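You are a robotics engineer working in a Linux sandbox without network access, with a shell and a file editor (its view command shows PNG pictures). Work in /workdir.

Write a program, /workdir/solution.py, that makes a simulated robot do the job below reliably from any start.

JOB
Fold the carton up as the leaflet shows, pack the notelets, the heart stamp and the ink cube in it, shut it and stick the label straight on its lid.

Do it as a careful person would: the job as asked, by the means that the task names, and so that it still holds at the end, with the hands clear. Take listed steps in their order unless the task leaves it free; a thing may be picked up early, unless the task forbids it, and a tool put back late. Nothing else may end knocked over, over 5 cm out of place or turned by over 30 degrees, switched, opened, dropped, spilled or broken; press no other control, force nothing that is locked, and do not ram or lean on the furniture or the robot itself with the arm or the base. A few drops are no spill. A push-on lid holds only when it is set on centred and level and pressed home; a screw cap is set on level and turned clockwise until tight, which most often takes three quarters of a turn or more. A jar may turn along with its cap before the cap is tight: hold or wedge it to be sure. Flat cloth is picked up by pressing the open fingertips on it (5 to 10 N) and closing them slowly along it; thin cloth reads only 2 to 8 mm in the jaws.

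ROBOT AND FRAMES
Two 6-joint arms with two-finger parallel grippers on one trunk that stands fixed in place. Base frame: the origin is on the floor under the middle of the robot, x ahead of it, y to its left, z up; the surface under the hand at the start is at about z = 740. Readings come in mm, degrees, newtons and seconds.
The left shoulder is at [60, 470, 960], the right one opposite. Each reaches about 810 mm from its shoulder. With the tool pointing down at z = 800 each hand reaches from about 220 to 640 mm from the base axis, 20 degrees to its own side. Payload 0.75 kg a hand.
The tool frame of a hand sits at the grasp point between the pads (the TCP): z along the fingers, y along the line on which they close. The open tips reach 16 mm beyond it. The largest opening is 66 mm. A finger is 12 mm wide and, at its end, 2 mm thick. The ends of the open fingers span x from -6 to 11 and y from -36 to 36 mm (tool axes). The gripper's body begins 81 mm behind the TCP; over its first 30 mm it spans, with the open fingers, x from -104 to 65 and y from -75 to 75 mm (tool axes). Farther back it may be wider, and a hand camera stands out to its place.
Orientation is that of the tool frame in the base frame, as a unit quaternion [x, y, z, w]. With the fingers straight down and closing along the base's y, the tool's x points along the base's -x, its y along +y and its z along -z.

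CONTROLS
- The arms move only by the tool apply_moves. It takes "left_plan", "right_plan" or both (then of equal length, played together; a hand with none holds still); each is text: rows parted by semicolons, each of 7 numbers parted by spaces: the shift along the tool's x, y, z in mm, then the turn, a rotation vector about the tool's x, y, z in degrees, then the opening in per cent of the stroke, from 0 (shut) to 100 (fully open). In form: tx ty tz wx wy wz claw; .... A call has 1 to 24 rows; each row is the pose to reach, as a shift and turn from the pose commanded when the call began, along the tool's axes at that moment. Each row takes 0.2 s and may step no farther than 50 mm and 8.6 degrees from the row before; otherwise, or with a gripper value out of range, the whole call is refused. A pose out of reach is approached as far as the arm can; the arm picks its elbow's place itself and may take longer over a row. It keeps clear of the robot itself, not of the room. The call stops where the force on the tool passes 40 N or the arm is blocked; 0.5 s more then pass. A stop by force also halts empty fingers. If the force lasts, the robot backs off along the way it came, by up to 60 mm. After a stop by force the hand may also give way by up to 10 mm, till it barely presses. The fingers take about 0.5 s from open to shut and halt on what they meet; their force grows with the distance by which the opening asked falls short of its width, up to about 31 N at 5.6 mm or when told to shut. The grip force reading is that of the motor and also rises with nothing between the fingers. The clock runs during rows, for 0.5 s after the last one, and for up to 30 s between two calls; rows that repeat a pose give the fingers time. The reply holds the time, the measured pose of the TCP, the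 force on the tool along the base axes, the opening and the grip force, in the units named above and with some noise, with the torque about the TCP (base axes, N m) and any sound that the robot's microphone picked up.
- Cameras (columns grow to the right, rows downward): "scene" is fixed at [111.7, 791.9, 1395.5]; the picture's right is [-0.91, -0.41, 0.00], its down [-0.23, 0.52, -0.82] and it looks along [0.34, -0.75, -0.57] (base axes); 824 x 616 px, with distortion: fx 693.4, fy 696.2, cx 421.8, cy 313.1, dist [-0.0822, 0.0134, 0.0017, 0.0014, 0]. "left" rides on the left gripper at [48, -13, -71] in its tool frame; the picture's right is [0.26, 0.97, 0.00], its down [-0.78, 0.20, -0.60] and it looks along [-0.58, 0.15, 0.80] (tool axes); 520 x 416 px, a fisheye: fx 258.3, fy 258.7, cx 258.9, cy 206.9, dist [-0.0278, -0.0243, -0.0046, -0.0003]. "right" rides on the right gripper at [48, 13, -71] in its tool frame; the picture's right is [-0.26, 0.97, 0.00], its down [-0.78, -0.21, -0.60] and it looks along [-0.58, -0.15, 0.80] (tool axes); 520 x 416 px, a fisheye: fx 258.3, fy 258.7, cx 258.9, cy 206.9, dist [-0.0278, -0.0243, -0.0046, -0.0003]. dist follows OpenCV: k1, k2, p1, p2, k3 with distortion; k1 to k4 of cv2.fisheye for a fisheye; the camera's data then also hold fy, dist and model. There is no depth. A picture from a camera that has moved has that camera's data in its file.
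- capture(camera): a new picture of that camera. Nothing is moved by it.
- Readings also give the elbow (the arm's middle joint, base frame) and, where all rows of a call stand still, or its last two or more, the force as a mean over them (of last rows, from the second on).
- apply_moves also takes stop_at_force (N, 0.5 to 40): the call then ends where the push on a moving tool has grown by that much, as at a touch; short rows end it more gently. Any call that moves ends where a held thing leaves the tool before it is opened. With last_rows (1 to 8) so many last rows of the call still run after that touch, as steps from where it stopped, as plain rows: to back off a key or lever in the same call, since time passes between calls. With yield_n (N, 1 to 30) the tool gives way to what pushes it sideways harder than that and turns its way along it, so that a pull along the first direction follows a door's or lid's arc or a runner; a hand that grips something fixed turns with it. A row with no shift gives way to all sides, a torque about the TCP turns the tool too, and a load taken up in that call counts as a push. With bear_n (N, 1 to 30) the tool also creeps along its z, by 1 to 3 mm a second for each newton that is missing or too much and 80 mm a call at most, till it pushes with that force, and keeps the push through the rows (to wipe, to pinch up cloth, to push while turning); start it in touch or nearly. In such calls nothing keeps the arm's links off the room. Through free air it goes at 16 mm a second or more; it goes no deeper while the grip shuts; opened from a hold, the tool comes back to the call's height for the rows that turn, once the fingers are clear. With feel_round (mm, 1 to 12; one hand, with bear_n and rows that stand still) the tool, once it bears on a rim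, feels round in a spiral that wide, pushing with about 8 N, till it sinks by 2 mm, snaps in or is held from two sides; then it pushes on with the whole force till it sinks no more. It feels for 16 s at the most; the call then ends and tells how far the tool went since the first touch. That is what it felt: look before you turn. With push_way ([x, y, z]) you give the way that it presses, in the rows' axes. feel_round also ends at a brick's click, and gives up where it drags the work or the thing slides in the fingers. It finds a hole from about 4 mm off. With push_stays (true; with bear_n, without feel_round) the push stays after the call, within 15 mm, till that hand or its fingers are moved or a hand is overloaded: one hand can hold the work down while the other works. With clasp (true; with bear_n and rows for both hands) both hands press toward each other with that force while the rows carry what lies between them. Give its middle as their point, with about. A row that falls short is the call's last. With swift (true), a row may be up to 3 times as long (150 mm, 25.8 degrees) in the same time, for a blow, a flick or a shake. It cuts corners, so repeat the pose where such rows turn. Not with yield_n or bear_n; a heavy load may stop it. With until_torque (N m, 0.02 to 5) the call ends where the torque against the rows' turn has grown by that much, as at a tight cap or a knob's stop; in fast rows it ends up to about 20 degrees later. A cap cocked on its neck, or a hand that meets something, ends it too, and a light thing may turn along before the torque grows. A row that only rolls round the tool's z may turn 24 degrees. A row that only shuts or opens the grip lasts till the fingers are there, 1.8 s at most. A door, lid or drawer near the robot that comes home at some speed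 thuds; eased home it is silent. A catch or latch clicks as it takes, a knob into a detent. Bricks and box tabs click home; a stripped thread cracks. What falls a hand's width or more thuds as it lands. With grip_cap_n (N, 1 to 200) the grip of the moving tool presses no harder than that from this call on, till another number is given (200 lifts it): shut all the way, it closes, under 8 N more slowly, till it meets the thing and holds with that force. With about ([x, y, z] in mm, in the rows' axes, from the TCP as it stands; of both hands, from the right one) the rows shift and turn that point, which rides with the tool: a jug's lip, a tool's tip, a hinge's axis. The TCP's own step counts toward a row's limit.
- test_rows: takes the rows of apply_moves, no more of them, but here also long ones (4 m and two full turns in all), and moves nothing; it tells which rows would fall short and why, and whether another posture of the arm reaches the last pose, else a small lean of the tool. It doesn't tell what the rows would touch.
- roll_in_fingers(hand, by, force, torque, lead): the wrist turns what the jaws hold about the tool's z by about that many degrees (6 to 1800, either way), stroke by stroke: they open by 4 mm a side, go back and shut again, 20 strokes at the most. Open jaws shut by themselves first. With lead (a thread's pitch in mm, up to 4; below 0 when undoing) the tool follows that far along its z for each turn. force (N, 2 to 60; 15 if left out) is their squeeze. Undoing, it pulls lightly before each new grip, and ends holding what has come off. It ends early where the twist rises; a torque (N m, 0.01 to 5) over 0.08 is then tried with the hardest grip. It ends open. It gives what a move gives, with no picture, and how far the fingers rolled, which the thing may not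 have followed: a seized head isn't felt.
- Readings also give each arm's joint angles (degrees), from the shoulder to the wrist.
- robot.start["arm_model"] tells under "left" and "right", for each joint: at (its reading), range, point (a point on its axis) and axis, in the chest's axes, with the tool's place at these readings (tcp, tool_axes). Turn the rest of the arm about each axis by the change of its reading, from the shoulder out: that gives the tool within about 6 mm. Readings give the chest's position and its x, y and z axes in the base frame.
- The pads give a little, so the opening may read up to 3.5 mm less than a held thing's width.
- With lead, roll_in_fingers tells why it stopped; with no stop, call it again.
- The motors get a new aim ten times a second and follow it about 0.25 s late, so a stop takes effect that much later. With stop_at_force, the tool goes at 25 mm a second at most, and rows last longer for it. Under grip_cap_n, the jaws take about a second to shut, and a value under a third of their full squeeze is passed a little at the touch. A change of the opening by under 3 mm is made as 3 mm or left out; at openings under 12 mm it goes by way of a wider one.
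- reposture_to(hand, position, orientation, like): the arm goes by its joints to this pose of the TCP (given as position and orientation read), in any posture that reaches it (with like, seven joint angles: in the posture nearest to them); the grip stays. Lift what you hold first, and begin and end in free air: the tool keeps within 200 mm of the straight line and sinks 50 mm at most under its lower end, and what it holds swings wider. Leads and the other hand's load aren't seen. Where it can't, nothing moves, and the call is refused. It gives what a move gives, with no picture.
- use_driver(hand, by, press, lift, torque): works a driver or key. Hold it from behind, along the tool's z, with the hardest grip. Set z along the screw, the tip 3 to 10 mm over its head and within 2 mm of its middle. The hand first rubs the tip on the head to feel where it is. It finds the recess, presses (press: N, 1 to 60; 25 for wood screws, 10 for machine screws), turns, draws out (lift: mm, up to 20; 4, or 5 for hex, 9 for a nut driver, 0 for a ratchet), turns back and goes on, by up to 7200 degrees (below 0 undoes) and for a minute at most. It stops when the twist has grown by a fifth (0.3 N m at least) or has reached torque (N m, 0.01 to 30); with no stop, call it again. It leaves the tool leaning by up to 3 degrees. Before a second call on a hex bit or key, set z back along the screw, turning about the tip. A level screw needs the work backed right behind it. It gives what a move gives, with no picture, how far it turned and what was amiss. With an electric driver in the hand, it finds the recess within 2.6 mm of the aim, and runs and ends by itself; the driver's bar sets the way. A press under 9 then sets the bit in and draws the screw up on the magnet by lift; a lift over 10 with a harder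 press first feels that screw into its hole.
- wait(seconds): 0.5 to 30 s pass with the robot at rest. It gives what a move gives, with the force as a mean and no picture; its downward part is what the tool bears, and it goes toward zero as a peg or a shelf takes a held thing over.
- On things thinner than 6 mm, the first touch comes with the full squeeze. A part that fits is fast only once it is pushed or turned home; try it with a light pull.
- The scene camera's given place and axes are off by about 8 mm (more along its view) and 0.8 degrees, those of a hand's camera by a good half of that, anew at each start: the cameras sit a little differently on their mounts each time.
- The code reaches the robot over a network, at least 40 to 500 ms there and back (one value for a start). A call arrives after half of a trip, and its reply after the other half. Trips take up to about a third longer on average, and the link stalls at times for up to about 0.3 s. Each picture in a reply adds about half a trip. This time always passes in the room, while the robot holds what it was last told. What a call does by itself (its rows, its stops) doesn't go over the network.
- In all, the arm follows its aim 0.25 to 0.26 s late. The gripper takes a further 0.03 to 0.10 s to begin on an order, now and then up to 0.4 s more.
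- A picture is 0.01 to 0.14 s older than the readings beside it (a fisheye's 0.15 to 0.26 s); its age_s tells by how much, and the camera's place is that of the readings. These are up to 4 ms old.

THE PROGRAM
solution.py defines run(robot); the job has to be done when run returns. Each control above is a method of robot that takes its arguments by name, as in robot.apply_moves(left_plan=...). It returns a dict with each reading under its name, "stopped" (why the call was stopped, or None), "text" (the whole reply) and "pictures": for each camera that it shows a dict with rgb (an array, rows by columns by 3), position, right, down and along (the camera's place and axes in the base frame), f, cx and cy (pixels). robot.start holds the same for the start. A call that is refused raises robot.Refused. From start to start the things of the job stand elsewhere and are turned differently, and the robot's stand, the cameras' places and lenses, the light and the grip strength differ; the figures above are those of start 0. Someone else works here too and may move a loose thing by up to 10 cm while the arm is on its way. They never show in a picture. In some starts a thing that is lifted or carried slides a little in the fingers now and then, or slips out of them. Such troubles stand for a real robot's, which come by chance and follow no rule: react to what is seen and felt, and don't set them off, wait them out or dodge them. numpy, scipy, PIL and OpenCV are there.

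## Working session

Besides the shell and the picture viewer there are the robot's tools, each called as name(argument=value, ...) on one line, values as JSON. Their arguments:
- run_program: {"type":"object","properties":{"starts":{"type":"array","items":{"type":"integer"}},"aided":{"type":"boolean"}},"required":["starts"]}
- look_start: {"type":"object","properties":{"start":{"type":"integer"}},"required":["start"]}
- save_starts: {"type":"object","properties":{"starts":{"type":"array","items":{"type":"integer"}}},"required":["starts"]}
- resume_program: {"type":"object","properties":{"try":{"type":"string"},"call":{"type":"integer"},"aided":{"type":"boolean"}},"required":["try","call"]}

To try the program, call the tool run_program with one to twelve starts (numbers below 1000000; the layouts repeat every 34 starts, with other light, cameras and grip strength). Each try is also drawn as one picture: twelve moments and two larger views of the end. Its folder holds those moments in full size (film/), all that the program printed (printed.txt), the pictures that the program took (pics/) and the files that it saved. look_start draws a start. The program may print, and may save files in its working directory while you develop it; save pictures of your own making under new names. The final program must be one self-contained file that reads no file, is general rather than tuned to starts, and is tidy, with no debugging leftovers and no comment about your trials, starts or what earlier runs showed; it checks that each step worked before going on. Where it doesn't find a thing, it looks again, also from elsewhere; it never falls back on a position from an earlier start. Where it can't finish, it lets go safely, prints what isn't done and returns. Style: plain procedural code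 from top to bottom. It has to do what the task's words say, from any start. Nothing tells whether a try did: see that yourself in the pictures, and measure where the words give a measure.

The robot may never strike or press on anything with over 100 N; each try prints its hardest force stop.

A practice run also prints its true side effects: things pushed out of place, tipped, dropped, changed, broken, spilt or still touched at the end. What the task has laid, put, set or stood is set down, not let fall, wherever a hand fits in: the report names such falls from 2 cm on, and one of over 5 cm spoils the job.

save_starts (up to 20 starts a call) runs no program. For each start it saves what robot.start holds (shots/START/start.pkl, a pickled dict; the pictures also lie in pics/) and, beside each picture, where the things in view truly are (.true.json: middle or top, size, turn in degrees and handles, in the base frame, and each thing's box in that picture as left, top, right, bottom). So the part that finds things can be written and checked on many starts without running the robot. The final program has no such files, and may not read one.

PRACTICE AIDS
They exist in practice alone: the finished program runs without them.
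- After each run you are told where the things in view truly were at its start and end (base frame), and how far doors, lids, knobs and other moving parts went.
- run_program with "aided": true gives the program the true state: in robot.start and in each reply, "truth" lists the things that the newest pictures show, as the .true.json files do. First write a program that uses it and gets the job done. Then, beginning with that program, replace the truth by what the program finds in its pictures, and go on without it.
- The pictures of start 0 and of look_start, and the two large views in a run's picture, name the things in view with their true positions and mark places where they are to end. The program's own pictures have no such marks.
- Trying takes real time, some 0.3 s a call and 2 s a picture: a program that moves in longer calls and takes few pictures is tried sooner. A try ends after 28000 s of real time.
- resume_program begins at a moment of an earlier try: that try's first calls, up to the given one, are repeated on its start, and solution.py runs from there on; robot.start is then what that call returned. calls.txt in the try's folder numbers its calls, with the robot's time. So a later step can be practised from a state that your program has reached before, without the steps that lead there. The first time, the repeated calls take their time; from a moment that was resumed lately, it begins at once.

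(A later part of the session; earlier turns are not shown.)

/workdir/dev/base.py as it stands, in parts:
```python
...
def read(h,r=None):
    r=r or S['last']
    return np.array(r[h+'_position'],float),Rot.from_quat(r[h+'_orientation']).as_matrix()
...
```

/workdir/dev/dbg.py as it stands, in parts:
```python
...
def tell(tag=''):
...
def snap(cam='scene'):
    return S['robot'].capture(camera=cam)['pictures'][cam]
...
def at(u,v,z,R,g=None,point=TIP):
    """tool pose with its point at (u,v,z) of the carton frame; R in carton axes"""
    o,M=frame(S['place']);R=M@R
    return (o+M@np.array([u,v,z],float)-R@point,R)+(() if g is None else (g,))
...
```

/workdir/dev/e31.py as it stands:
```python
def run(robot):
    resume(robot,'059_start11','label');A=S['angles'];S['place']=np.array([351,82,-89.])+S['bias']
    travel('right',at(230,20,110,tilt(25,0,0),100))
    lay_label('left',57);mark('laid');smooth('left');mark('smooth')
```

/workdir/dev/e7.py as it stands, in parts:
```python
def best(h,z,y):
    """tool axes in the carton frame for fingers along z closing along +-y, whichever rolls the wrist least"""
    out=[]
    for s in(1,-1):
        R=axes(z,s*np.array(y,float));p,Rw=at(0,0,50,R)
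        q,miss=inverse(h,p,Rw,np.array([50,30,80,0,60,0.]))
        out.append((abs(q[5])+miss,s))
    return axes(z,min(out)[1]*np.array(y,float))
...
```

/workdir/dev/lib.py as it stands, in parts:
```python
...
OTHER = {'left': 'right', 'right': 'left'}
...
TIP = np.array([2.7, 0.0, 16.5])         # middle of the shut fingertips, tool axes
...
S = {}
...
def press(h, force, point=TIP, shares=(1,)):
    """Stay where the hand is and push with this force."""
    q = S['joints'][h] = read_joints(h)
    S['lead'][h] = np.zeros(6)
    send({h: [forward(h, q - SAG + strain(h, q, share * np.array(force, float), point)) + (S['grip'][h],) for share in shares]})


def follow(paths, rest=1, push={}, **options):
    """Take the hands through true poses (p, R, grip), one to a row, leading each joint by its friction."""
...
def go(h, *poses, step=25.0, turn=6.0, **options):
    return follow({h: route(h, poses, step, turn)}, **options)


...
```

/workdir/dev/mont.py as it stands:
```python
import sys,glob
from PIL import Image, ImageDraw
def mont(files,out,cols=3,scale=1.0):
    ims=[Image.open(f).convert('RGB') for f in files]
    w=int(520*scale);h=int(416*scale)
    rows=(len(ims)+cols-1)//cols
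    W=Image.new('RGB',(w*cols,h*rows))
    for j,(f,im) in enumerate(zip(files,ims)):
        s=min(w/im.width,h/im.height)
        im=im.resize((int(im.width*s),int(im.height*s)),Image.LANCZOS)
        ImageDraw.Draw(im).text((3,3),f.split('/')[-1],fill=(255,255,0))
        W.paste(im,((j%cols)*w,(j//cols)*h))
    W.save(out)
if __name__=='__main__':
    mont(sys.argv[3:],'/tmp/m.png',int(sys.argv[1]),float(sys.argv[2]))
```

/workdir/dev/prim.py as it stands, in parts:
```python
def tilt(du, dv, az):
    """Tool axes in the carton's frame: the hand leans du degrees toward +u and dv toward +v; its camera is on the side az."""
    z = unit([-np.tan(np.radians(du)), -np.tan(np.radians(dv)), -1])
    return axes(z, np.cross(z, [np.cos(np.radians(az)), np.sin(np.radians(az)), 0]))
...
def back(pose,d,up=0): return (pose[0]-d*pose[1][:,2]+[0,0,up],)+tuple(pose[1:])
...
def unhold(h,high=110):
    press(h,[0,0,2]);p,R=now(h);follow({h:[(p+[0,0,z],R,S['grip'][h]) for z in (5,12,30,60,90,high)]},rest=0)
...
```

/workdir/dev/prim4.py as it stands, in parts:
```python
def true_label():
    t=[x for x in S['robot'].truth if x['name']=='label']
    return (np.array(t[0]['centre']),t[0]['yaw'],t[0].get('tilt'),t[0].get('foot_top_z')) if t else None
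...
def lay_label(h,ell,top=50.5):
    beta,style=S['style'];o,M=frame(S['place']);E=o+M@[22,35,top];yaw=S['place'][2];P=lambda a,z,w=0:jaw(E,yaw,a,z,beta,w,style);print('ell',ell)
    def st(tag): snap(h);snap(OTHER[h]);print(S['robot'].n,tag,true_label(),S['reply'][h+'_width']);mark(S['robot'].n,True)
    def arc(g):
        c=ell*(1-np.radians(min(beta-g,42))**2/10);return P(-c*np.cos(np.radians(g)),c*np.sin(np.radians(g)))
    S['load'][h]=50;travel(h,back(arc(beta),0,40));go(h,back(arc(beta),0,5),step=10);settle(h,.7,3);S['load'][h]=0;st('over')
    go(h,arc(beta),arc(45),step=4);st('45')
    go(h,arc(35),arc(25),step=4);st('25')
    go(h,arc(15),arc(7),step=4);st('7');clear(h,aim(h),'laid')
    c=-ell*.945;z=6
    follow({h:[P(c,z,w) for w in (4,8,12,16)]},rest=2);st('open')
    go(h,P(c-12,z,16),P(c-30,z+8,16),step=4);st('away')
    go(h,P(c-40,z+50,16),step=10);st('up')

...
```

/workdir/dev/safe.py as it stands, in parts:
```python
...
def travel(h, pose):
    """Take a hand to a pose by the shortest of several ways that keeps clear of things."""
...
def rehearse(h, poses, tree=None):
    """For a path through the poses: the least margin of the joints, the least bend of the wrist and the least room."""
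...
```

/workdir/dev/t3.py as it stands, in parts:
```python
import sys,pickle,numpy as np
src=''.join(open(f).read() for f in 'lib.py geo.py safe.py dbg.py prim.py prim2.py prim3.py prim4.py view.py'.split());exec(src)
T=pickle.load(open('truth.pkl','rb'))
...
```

View /tmp/m.png

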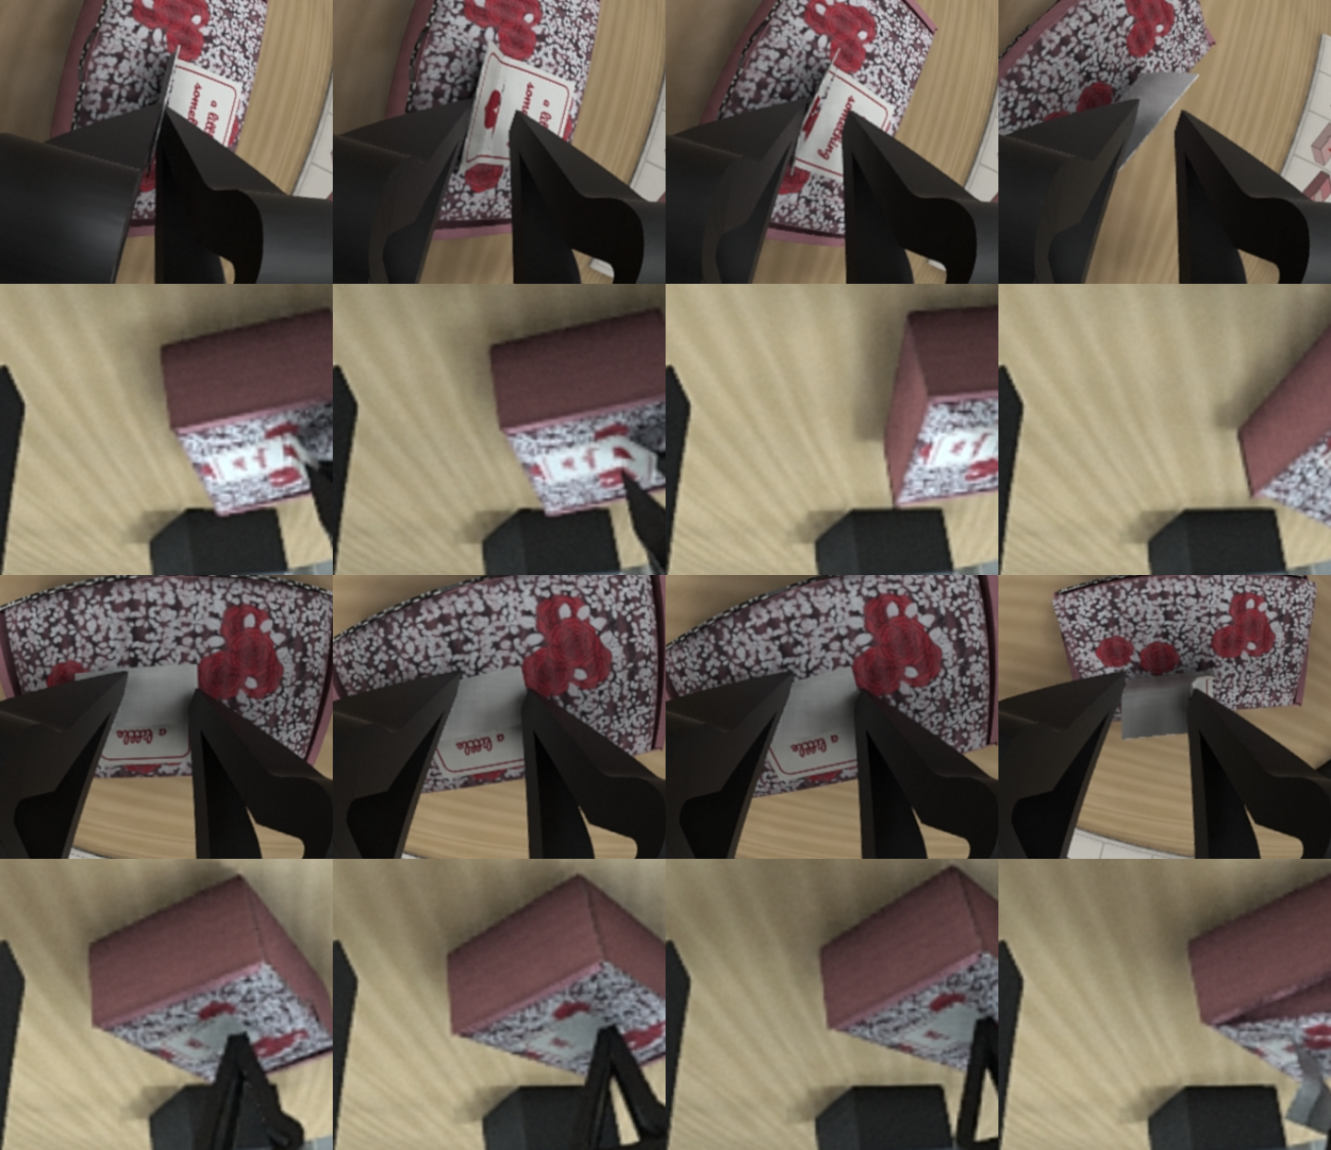

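```bash
cd /workdir/dev; python3 - <<'E'
s=open('prim4.py').read()
s=s[:s.index("    c=-ell*.945;z=6")]+'''    o=OTHER[h];tree=cKDTree([[0,0,0]]);best=(-99,)
    for du in (20,30,40):
        for dv in (5,15,25):
            for az in (-90,-45,0,45,90):
                Q=at(22,12,top,tilt(du,dv,az),0);r=rehearse(o,[back(Q,40,20),Q],tree);sc=min(r[0]-3,r[1]-10,r[2]-10,12)-(du+dv)/20
                if sc>best[0]: best=(sc,Q,du,dv,az,r)
    Q=best[1];print(best[2:]);travel(o,back(Q,40,20));go(o,back(Q,0,8),back(Q,0,2),step=10,rest=0);press(o,[0,0,-10],shares=(.3,.6,1,1));st('pressed')
    c=-ell*.945;z=6
    follow({h:[P(c,z,w) for w in (4,8,12,16)]},rest=2);st('open')
    go(h,P(c-8,z,16),step=3);st('away 8')
    go(h,P(c-16,z,16),step=3);st('away 16')
    go(h,P(c-32,z+2,16),step=3);st('away 32')
    go(h,P(c-40,z+50,16),step=10);st('up');unhold(o,40);travel(o,at(230,20,110,tilt(25,0,0),100))
def smooth(h,top=50):
    def st(tag): snap(h);snap(OTHER[h]);print(S['robot'].n,tag,true_label());tell(tag)
    R=tilt(0,-8,-90)
    travel(h,at(22,28,top+30,R,13/.66));st('before')
    for w in (13,38):
        for v in (28,14,0,-14,-28):
            z=top+(v-28)*.04
            go(h,at(22,v,z+7,R,w/.66),at(22,v,z+1,R),step=15,rest=0);follow({h:[at(22,v,z,R,w/.66)]*3},push={h:([0,0,-6],TIP)},rest=0);go(h,at(22,v,z+7,R),rest=0)
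        st('pressed')
    go(h,at(22,-24,top+60,R),rest=0);st('done')
'''
open('prim4.py','w').write(s)
E
./b e31.py 11 60 | grep -v '^[0-9\[]'
```

```text
ell 57
laid | L lim 20 plat 42 table 86 out -17 q67 -33 81 -3 | R lim 52 plat 152 table 147 out 0 q109 31 42 -75 | hands 58
(20, 15, -90, array([ 9.9, 69.8,  3.8]))
   TRAVEL right spare -0 first 58 last 4
MARK laid call 605
MARK smooth call 645
start 11 time 91 calls 77
```

resume_program(try="059_start11", call=568, aided=true)

```text
start 11: the program ran to its end; ended at 1020 s after 83 calls; force stops 1, the hardest at 40 N; side effects: none; picture: runs/061_start11/film.png
truly, at the start (base frame, mm): carton middle [362.0, 33.0, 741.0], turned -90.0 degrees; notelets middle [407.0, -319.0, 755.0], turned -87.0 degrees; carton inside top [366.0, 33.0, 742.0], turned -90.0 degrees; heart stamp middle [497.0, -330.0, 757.0], turned -98.0 degrees; ink cube middle [577.0, -316.0, 755.0], turned -85.0 degrees; label middle [378.0, 384.0, 815.0], turned -123.0 degrees; carton left outer wall middle [362.0, 134.0, 741.0], turned to -0.0 degrees (shut 90.0, open 0.0); carton left front ear middle [292.0, 126.0, 741.0], turned to -0.0 degrees (shut 90.0, open 0.0); carton left wall top middle [362.0, 162.0, 741.0], turned to -0.0 degrees (shut 90.0, open 0.0); carton front wall middle [291.0, 33.0, 741.0], turned to 0.0 degrees (shut 90.0, open 0.0); carton left inner wall middle [362.0, 188.0, 741.0], turned to -0.0 degrees (shut 90.0, open 0.0); carton left back ear middle [431.0, 126.0, 741.0], turned to 0.0 degrees (shut 90.0, open 0.0); carton back wall middle [433.0, 33.0, 741.0], turned to -0.0 degrees (shut 90.0, open 0.0); carton right front ear middle [292.0, -60.0, 741.0], turned to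 -0.0 degrees (shut 90.0, open 0.0); carton left lid wing middle [504.0, 119.0, 741.0], turned to 0.0 degrees (shut 90.0, open 0.0); carton right outer wall middle [362.0, -68.0, 741.0], turned to -0.0 degrees (shut 90.0, open 0.0)
truly, at the end (base frame, mm): label middle [384.0, 75.0, 801.0], turned -38.0 degrees; carton lid middle [366.0, 77.0, 789.0], turned to 91.5 degrees (shut 90.0, open 0.0); carton left wall top middle [307.0, 122.0, 791.0], turned to 94.7 degrees (shut 90.0, open 0.0); carton front wall middle [337.0, 40.0, 766.0], turned to 89.3 degrees (shut 90.0, open 0.0); carton tuck flap middle [338.0, 42.0, 765.0], turned to 88.0 degrees (shut 90.0, open 0.0); carton left lid wing middle [312.0, 118.0, 771.0], turned to 88.8 degrees (shut 90.0, open 0.0); carton left inner wall middle [310.0, 120.0, 766.0], turned to 84.5 degrees (shut 90.0, open 0.0); carton left outer wall middle [306.0, 124.0, 766.0], turned to 89.5 degrees (shut 90.0, open 0.0); carton right wall top middle [424.0, 31.0, 791.0], turned to 86.9 degrees (shut 90.0, open 0.0); carton back wall middle [394.0, 112.0, 766.0], turned to 91.1 degrees (shut 90.0, open 0.0); carton right inner wall middle [421.0, 33.0, 767.0], turned to 92.3 degrees (shut 90.0, open 0.0); carton right outer wall middle [425.0, 30.0, 766.0], turned to 89.5 degrees (shut 90.0, open 0.0); gift box parts board middle [492.0, -320.0, 743.0], turned -91.0 degrees; label feeder middle [418.0, 358.0, 777.0], turned -123.0 degrees; gift box leaflet middle [728.0, 76.0, 873.0], turned -101.0 degrees
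truly, parts that move: carton left outer wall turns from 90 (shut) to 0 (open) degrees: -0 at the start, -0 to 89.5 on the way, 89.5 at the end; carton left front ear turns from 90 (shut) to 0 (open) degrees: -0 at the start, -0 to 89.4 on the way, 89.4 at the end; carton left wall top turns from 90 (shut) to 0 (open) degrees: -0 at the start, -0 to 94.8 on the way, 94.7 at the end; carton front wall turns from 90 (shut) to 0 (open) degrees: 0 at the start, 0 to 89.4 on the way, 89.3 at the end; carton left inner wall turns from 90 (shut) to 0 (open) degrees: -0 at the start, -0 to 84.5 on the way, 84.5 at the end; carton left back ear turns from 90 (shut) to 0 (open) degrees: 0 at the start, 0 to 0 on the way, 0 at the end; carton back wall turns from 90 (shut) to 0 (open) degrees: -0 at the start, -0 to 91.5 on the way, 91.1 at the end; carton right front ear turns from 90 (shut) to 0 (open) degrees: -0 at the start, -0 to -0 on the way, -0 at the end
ell 57
576 over (array([371.,  63., 825.]), -89.0, 63, [794.0, 856.0]) 0.3
579 45 (array([365.,  64., 814.]), -89.0, 39, [792.0, 837.0]) 0.3
582 25 (array([359.,  62., 808.]), -89.0, 26, [792.0, 825.0]) 0.3
585 7 (array([358.,  62., 800.]), -89.0, 5, [789.0, 811.0]) 0.3
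(20, 15, -90, array([ 9.9, 69.8,  3.8]))
   TRAVEL right spare -0 first 58 last 4
590 pressed (array([358.,  64., 800.]), -88.0, 5, [789.0, 810.0]) 0.3
593 open (array([353.,  64., 801.]), -88.0, 19, [791.0, 811.0]) 15.3
596 away 8 (array([351.,  65., 801.]), -88.0, 19, [791.0, 811.0]) 15.0
599 away 16 (array([348.,  67., 800.]), -89.0, 18, [791.0, 810.0]) 15.0
602 away 32 (array([341.,  70., 799.]), -90.0, 15, [791.0, 807.0]) 15.6
   NOTE 603 stopped in row 6 (left hand) the force on the tool passed its limit at 40 N (the readings are from after the stop) (hand on the other arm); the commanded pose is now the measured one
606 up (array([340.,  70., 797.]), -90.0, 9, [791.0, 803.0]) 16.0
MARK laid call 610
614 before (array([386.,  64., 819.]), -45.0, 85, [793.0, 844.0])
[614] before | B=91 F=89 Lin=84 Lwing=88 Lout=90 Ltop=95 lid=84 Rin=92 Rwing=89 Rout=89 Rtop=87 tuck=95 | [359.8  59.5 -44.8] | L[24.2 28.7 82.5] e[2.2 0.7 2.5] w13
631 pressed (array([385.,  74., 801.]), -38.0, 3, [789.0, 813.0])
[631] pressed | Lfe=89 lid=91 tuck=88 | [366.   75.5 -37.7] | L[ 21.9 -29.1  53.7] e[-0.1 -1.1 -1. ] w13
648 pressed (array([384.,  75., 801.]), -38.0, 3, [789.0, 813.0])
[648] pressed |  | [365.5  76.5 -38. ] | L[ 22.8 -29.1  52.7] e[ 0.8 -1.1 -2.1] w38
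651 done (array([384.,  75., 801.]), -38.0, 3, [789.0, 813.0])
[651] done |  | [365.5  76.5 -38. ] |
MARK smooth call 651
```

```bash
cd /workdir; python3 dev/mont.py 4 0.68 $(ls runs/061_start11/pics/*left.png | tail -10 | head -8) $(ls runs/061_start11/pics/*left.png | tail -1) $(ls runs/061_start11/pics/*right.png | tail -1) $(ls runs/061_start11/pics/*right.png | tail -7 | head -2)
```

```text
(no output)
```

View /tmp/m.png

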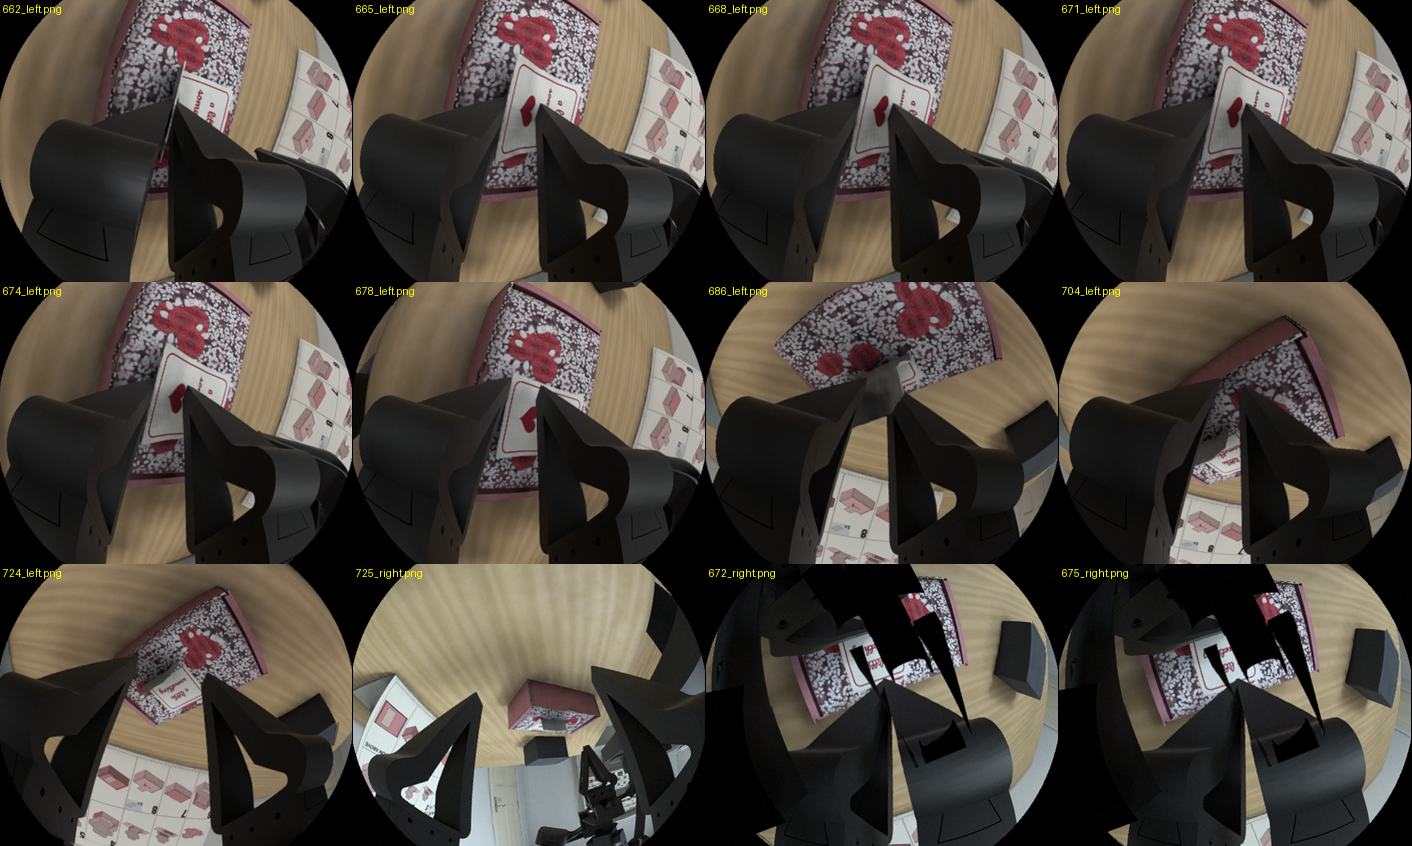

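```bash
cd /workdir/dev; wc -l *.py; cat prim4.py; cat e31.py
```

```text
    31 base.py
    16 cal1.py
    34 cal2.py
    23 cal3.py
    39 cam.py
   143 dbg.py
    17 e1.py
    33 e10.py
    15 e11.py
     7 e12.py
    13 e13.py
    19 e14.py
    11 e15.py
     7 e16.py
     8 e17.py
    13 e18.py
    17 e19.py
    28 e2.py
    11 e20.py
     6 e21.py
     2 e22.py
     2 e23.py
     4 e24.py
    20 e25.py
     4 e26.py
     3 e27.py
    15 e28.py
     4 e29.py
    20 e3.py
     7 e30.py
     4 e31.py
    24 e4.py
    27 e5.py
    25 e6.py
    39 e7.py
    25 e8.py
    19 e9.py
    20 fing.py
    61 geo.py
    15 geo1.py
    10 geo2.py
    26 kin.py
   392 lib.py
    49 mock.py
    15 mont.py
    12 ov.py
     7 pairs.py
    17 plat.py
   213 prim.py
    90 prim2.py
    78 prim3.py
    57 prim4.py
   101 safe.py
    28 t1.py
    23 t2.py
    12 t3.py
    15 top.py
    53 trk.py
    46 view.py
  2075 total

def true_label():
    t=[x for x in S['robot'].truth if x['name']=='label']
    return (np.array(t[0]['centre']),t[0]['yaw'],t[0].get('tilt'),t[0].get('foot_top_z')) if t else None
def jaw(origin,yaw,a,z,beta,w,style):
    """lower pad's tip at (0,a,z) of a frame whose y runs along the label"""
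    M=rot('z',yaw);R=M@rot('x',90-beta)@rot('y',-style[0])@tilt(0,0,style[1])
    return origin+M@[0,a,z]-R@pad(R,[0,0,-1],w),R,w/.66
def label_style(h,E,yaw):
    tree=surroundings(list(PANELS)[1:]);o,M=frame(S['place']);best=(-99,);far=cKDTree([[0,0,0]])
    for beta in (55,62):
        for style in [(lam,side) for lam in (0,-12,12,-24,24,-32) for side in (180,0)]:
            a=rehearse(h,[jaw(E,yaw,a,z,beta,w,style) for a,z,w in [(-8,30,30),(-6,-10,30),(13,3,0),(32,75,0)]],far)
            b=rehearse(h,[jaw(o+M@[22,35,51],S['place'][2],a,z,beta,0,style) for a,z in [(-30,80),(-48,6),(-80,15)]],far)
            r=np.minimum(a,b);sc=min(r[0]-4,r[1]-15,r[2]-8,8)-abs(style[0])/10-beta/10
            if sc>best[0]: best=(sc,beta,style,a,b)
    print(best);return best[1:3]
def take_label(h,L,yaw):
    E=L-35*rot('z',yaw)[:,1];S['style']=beta,style=label_style(h,E,yaw);P=lambda a,z,w=30:jaw(E,yaw,a,z,beta,w,style)
    def st(tag): snap(h);print(S['robot'].n,tag,true_label(),S['reply'][h+'_width'])
    travel(h,P(-8,35));go(h,P(-6,-7),step=15,rest=1);settle(h,.8,3);st('before');clear(h,aim(h),'before')
    go(h,P(4.5,-7),P(10,3),step=4,rest=1);st('lifted')
    follow({h:[P(10,3,w) for w in (24,18,12,6,0)]},rest=3,grip_cap_n=200);st('shut')
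    go(h,P(15,20,0),P(27,42,0),P(35,65,0),P(30,90,0),step=6,rest=1);st('off');S['things'].pop('label')
    t=true_label();return (now(h)[0]+now(h)[1]@TIP-t[0])[2]/np.sin(np.radians(beta))+35 if not MOCK else 55
def lay_label(h,ell,top=50.5):
    beta,style=S['style'];o,M=frame(S['place']);E=o+M@[22,35,top];yaw=S['place'][2];P=lambda a,z,w=0:jaw(E,yaw,a,z,beta,w,style);print('ell',ell)
    def st(tag): snap(h);snap(OTHER[h]);print(S['robot'].n,tag,true_label(),S['reply'][h+'_width']);mark(S['robot'].n,True)
    def arc(g):
        c=ell*(1-np.radians(min(beta-g,42))**2/10);return P(-c*np.cos(np.radians(g)),c*np.sin(np.radians(g)))
    S['load'][h]=50;travel(h,back(arc(beta),0,40));go(h,back(arc(beta),0,5),step=10);settle(h,.7,3);S['load'][h]=0;st('over')
    go(h,arc(beta),arc(45),step=4);st('45')
    go(h,arc(35),arc(25),step=4);st('25')
    go(h,arc(15),arc(7),step=4);st('7');clear(h,aim(h),'laid')
    o=OTHER[h];tree=cKDTree([[0,0,0]]);best=(-99,)
    for du in (20,30,40):
        for dv in (5,15,25):
            for az in (-90,-45,0,45,90):
                Q=at(22,12,top,tilt(du,dv,az),0);r=rehearse(o,[back(Q,40,20),Q],tree);sc=min(r[0]-3,r[1]-10,r[2]-10,12)-(du+dv)/20
                if sc>best[0]: best=(sc,Q,du,dv,az,r)
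    Q=best[1];print(best[2:]);travel(o,back(Q,40,20));go(o,back(Q,0,8),back(Q,0,2),step=10,rest=0);press(o,[0,0,-10],shares=(.3,.6,1,1));st('pressed')
    c=-ell*.945;z=6
    follow({h:[P(c,z,w) for w in (4,8,12,16)]},rest=2);st('open')
    go(h,P(c-8,z,16),step=3);st('away 8')
    go(h,P(c-16,z,16),step=3);st('away 16')
    go(h,P(c-32,z+2,16),step=3);st('away 32')
    go(h,P(c-40,z+50,16),step=10);st('up');unhold(o,40);travel(o,at(230,20,110,tilt(25,0,0),100))
def smooth(h,top=50):
    def st(tag): snap(h);snap(OTHER[h]);print(S['robot'].n,tag,true_label());tell(tag)
    R=tilt(0,-8,-90)
    travel(h,at(22,28,top+30,R,13/.66));st('before')
    for w in (13,38):
        for v in (28,14,0,-14,-28):
            z=top+(v-28)*.04
            go(h,at(22,v,z+7,R,w/.66),at(22,v,z+1,R),step=15,rest=0);follow({h:[at(22,v,z,R,w/.66)]*3},push={h:([0,0,-6],TIP)},rest=0);go(h,at(22,v,z+7,R),rest=0)
        st('pressed')
    go(h,at(22,-24,top+60,R),rest=0);st('done')
def run(robot):
    resume(robot,'059_start11','label');A=S['angles'];S['place']=np.array([351,82,-89.])+S['bias']
    travel('right',at(230,20,110,tilt(25,0,0),100))
    lay_label('left',57);mark('laid');smooth('left');mark('smooth')
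```

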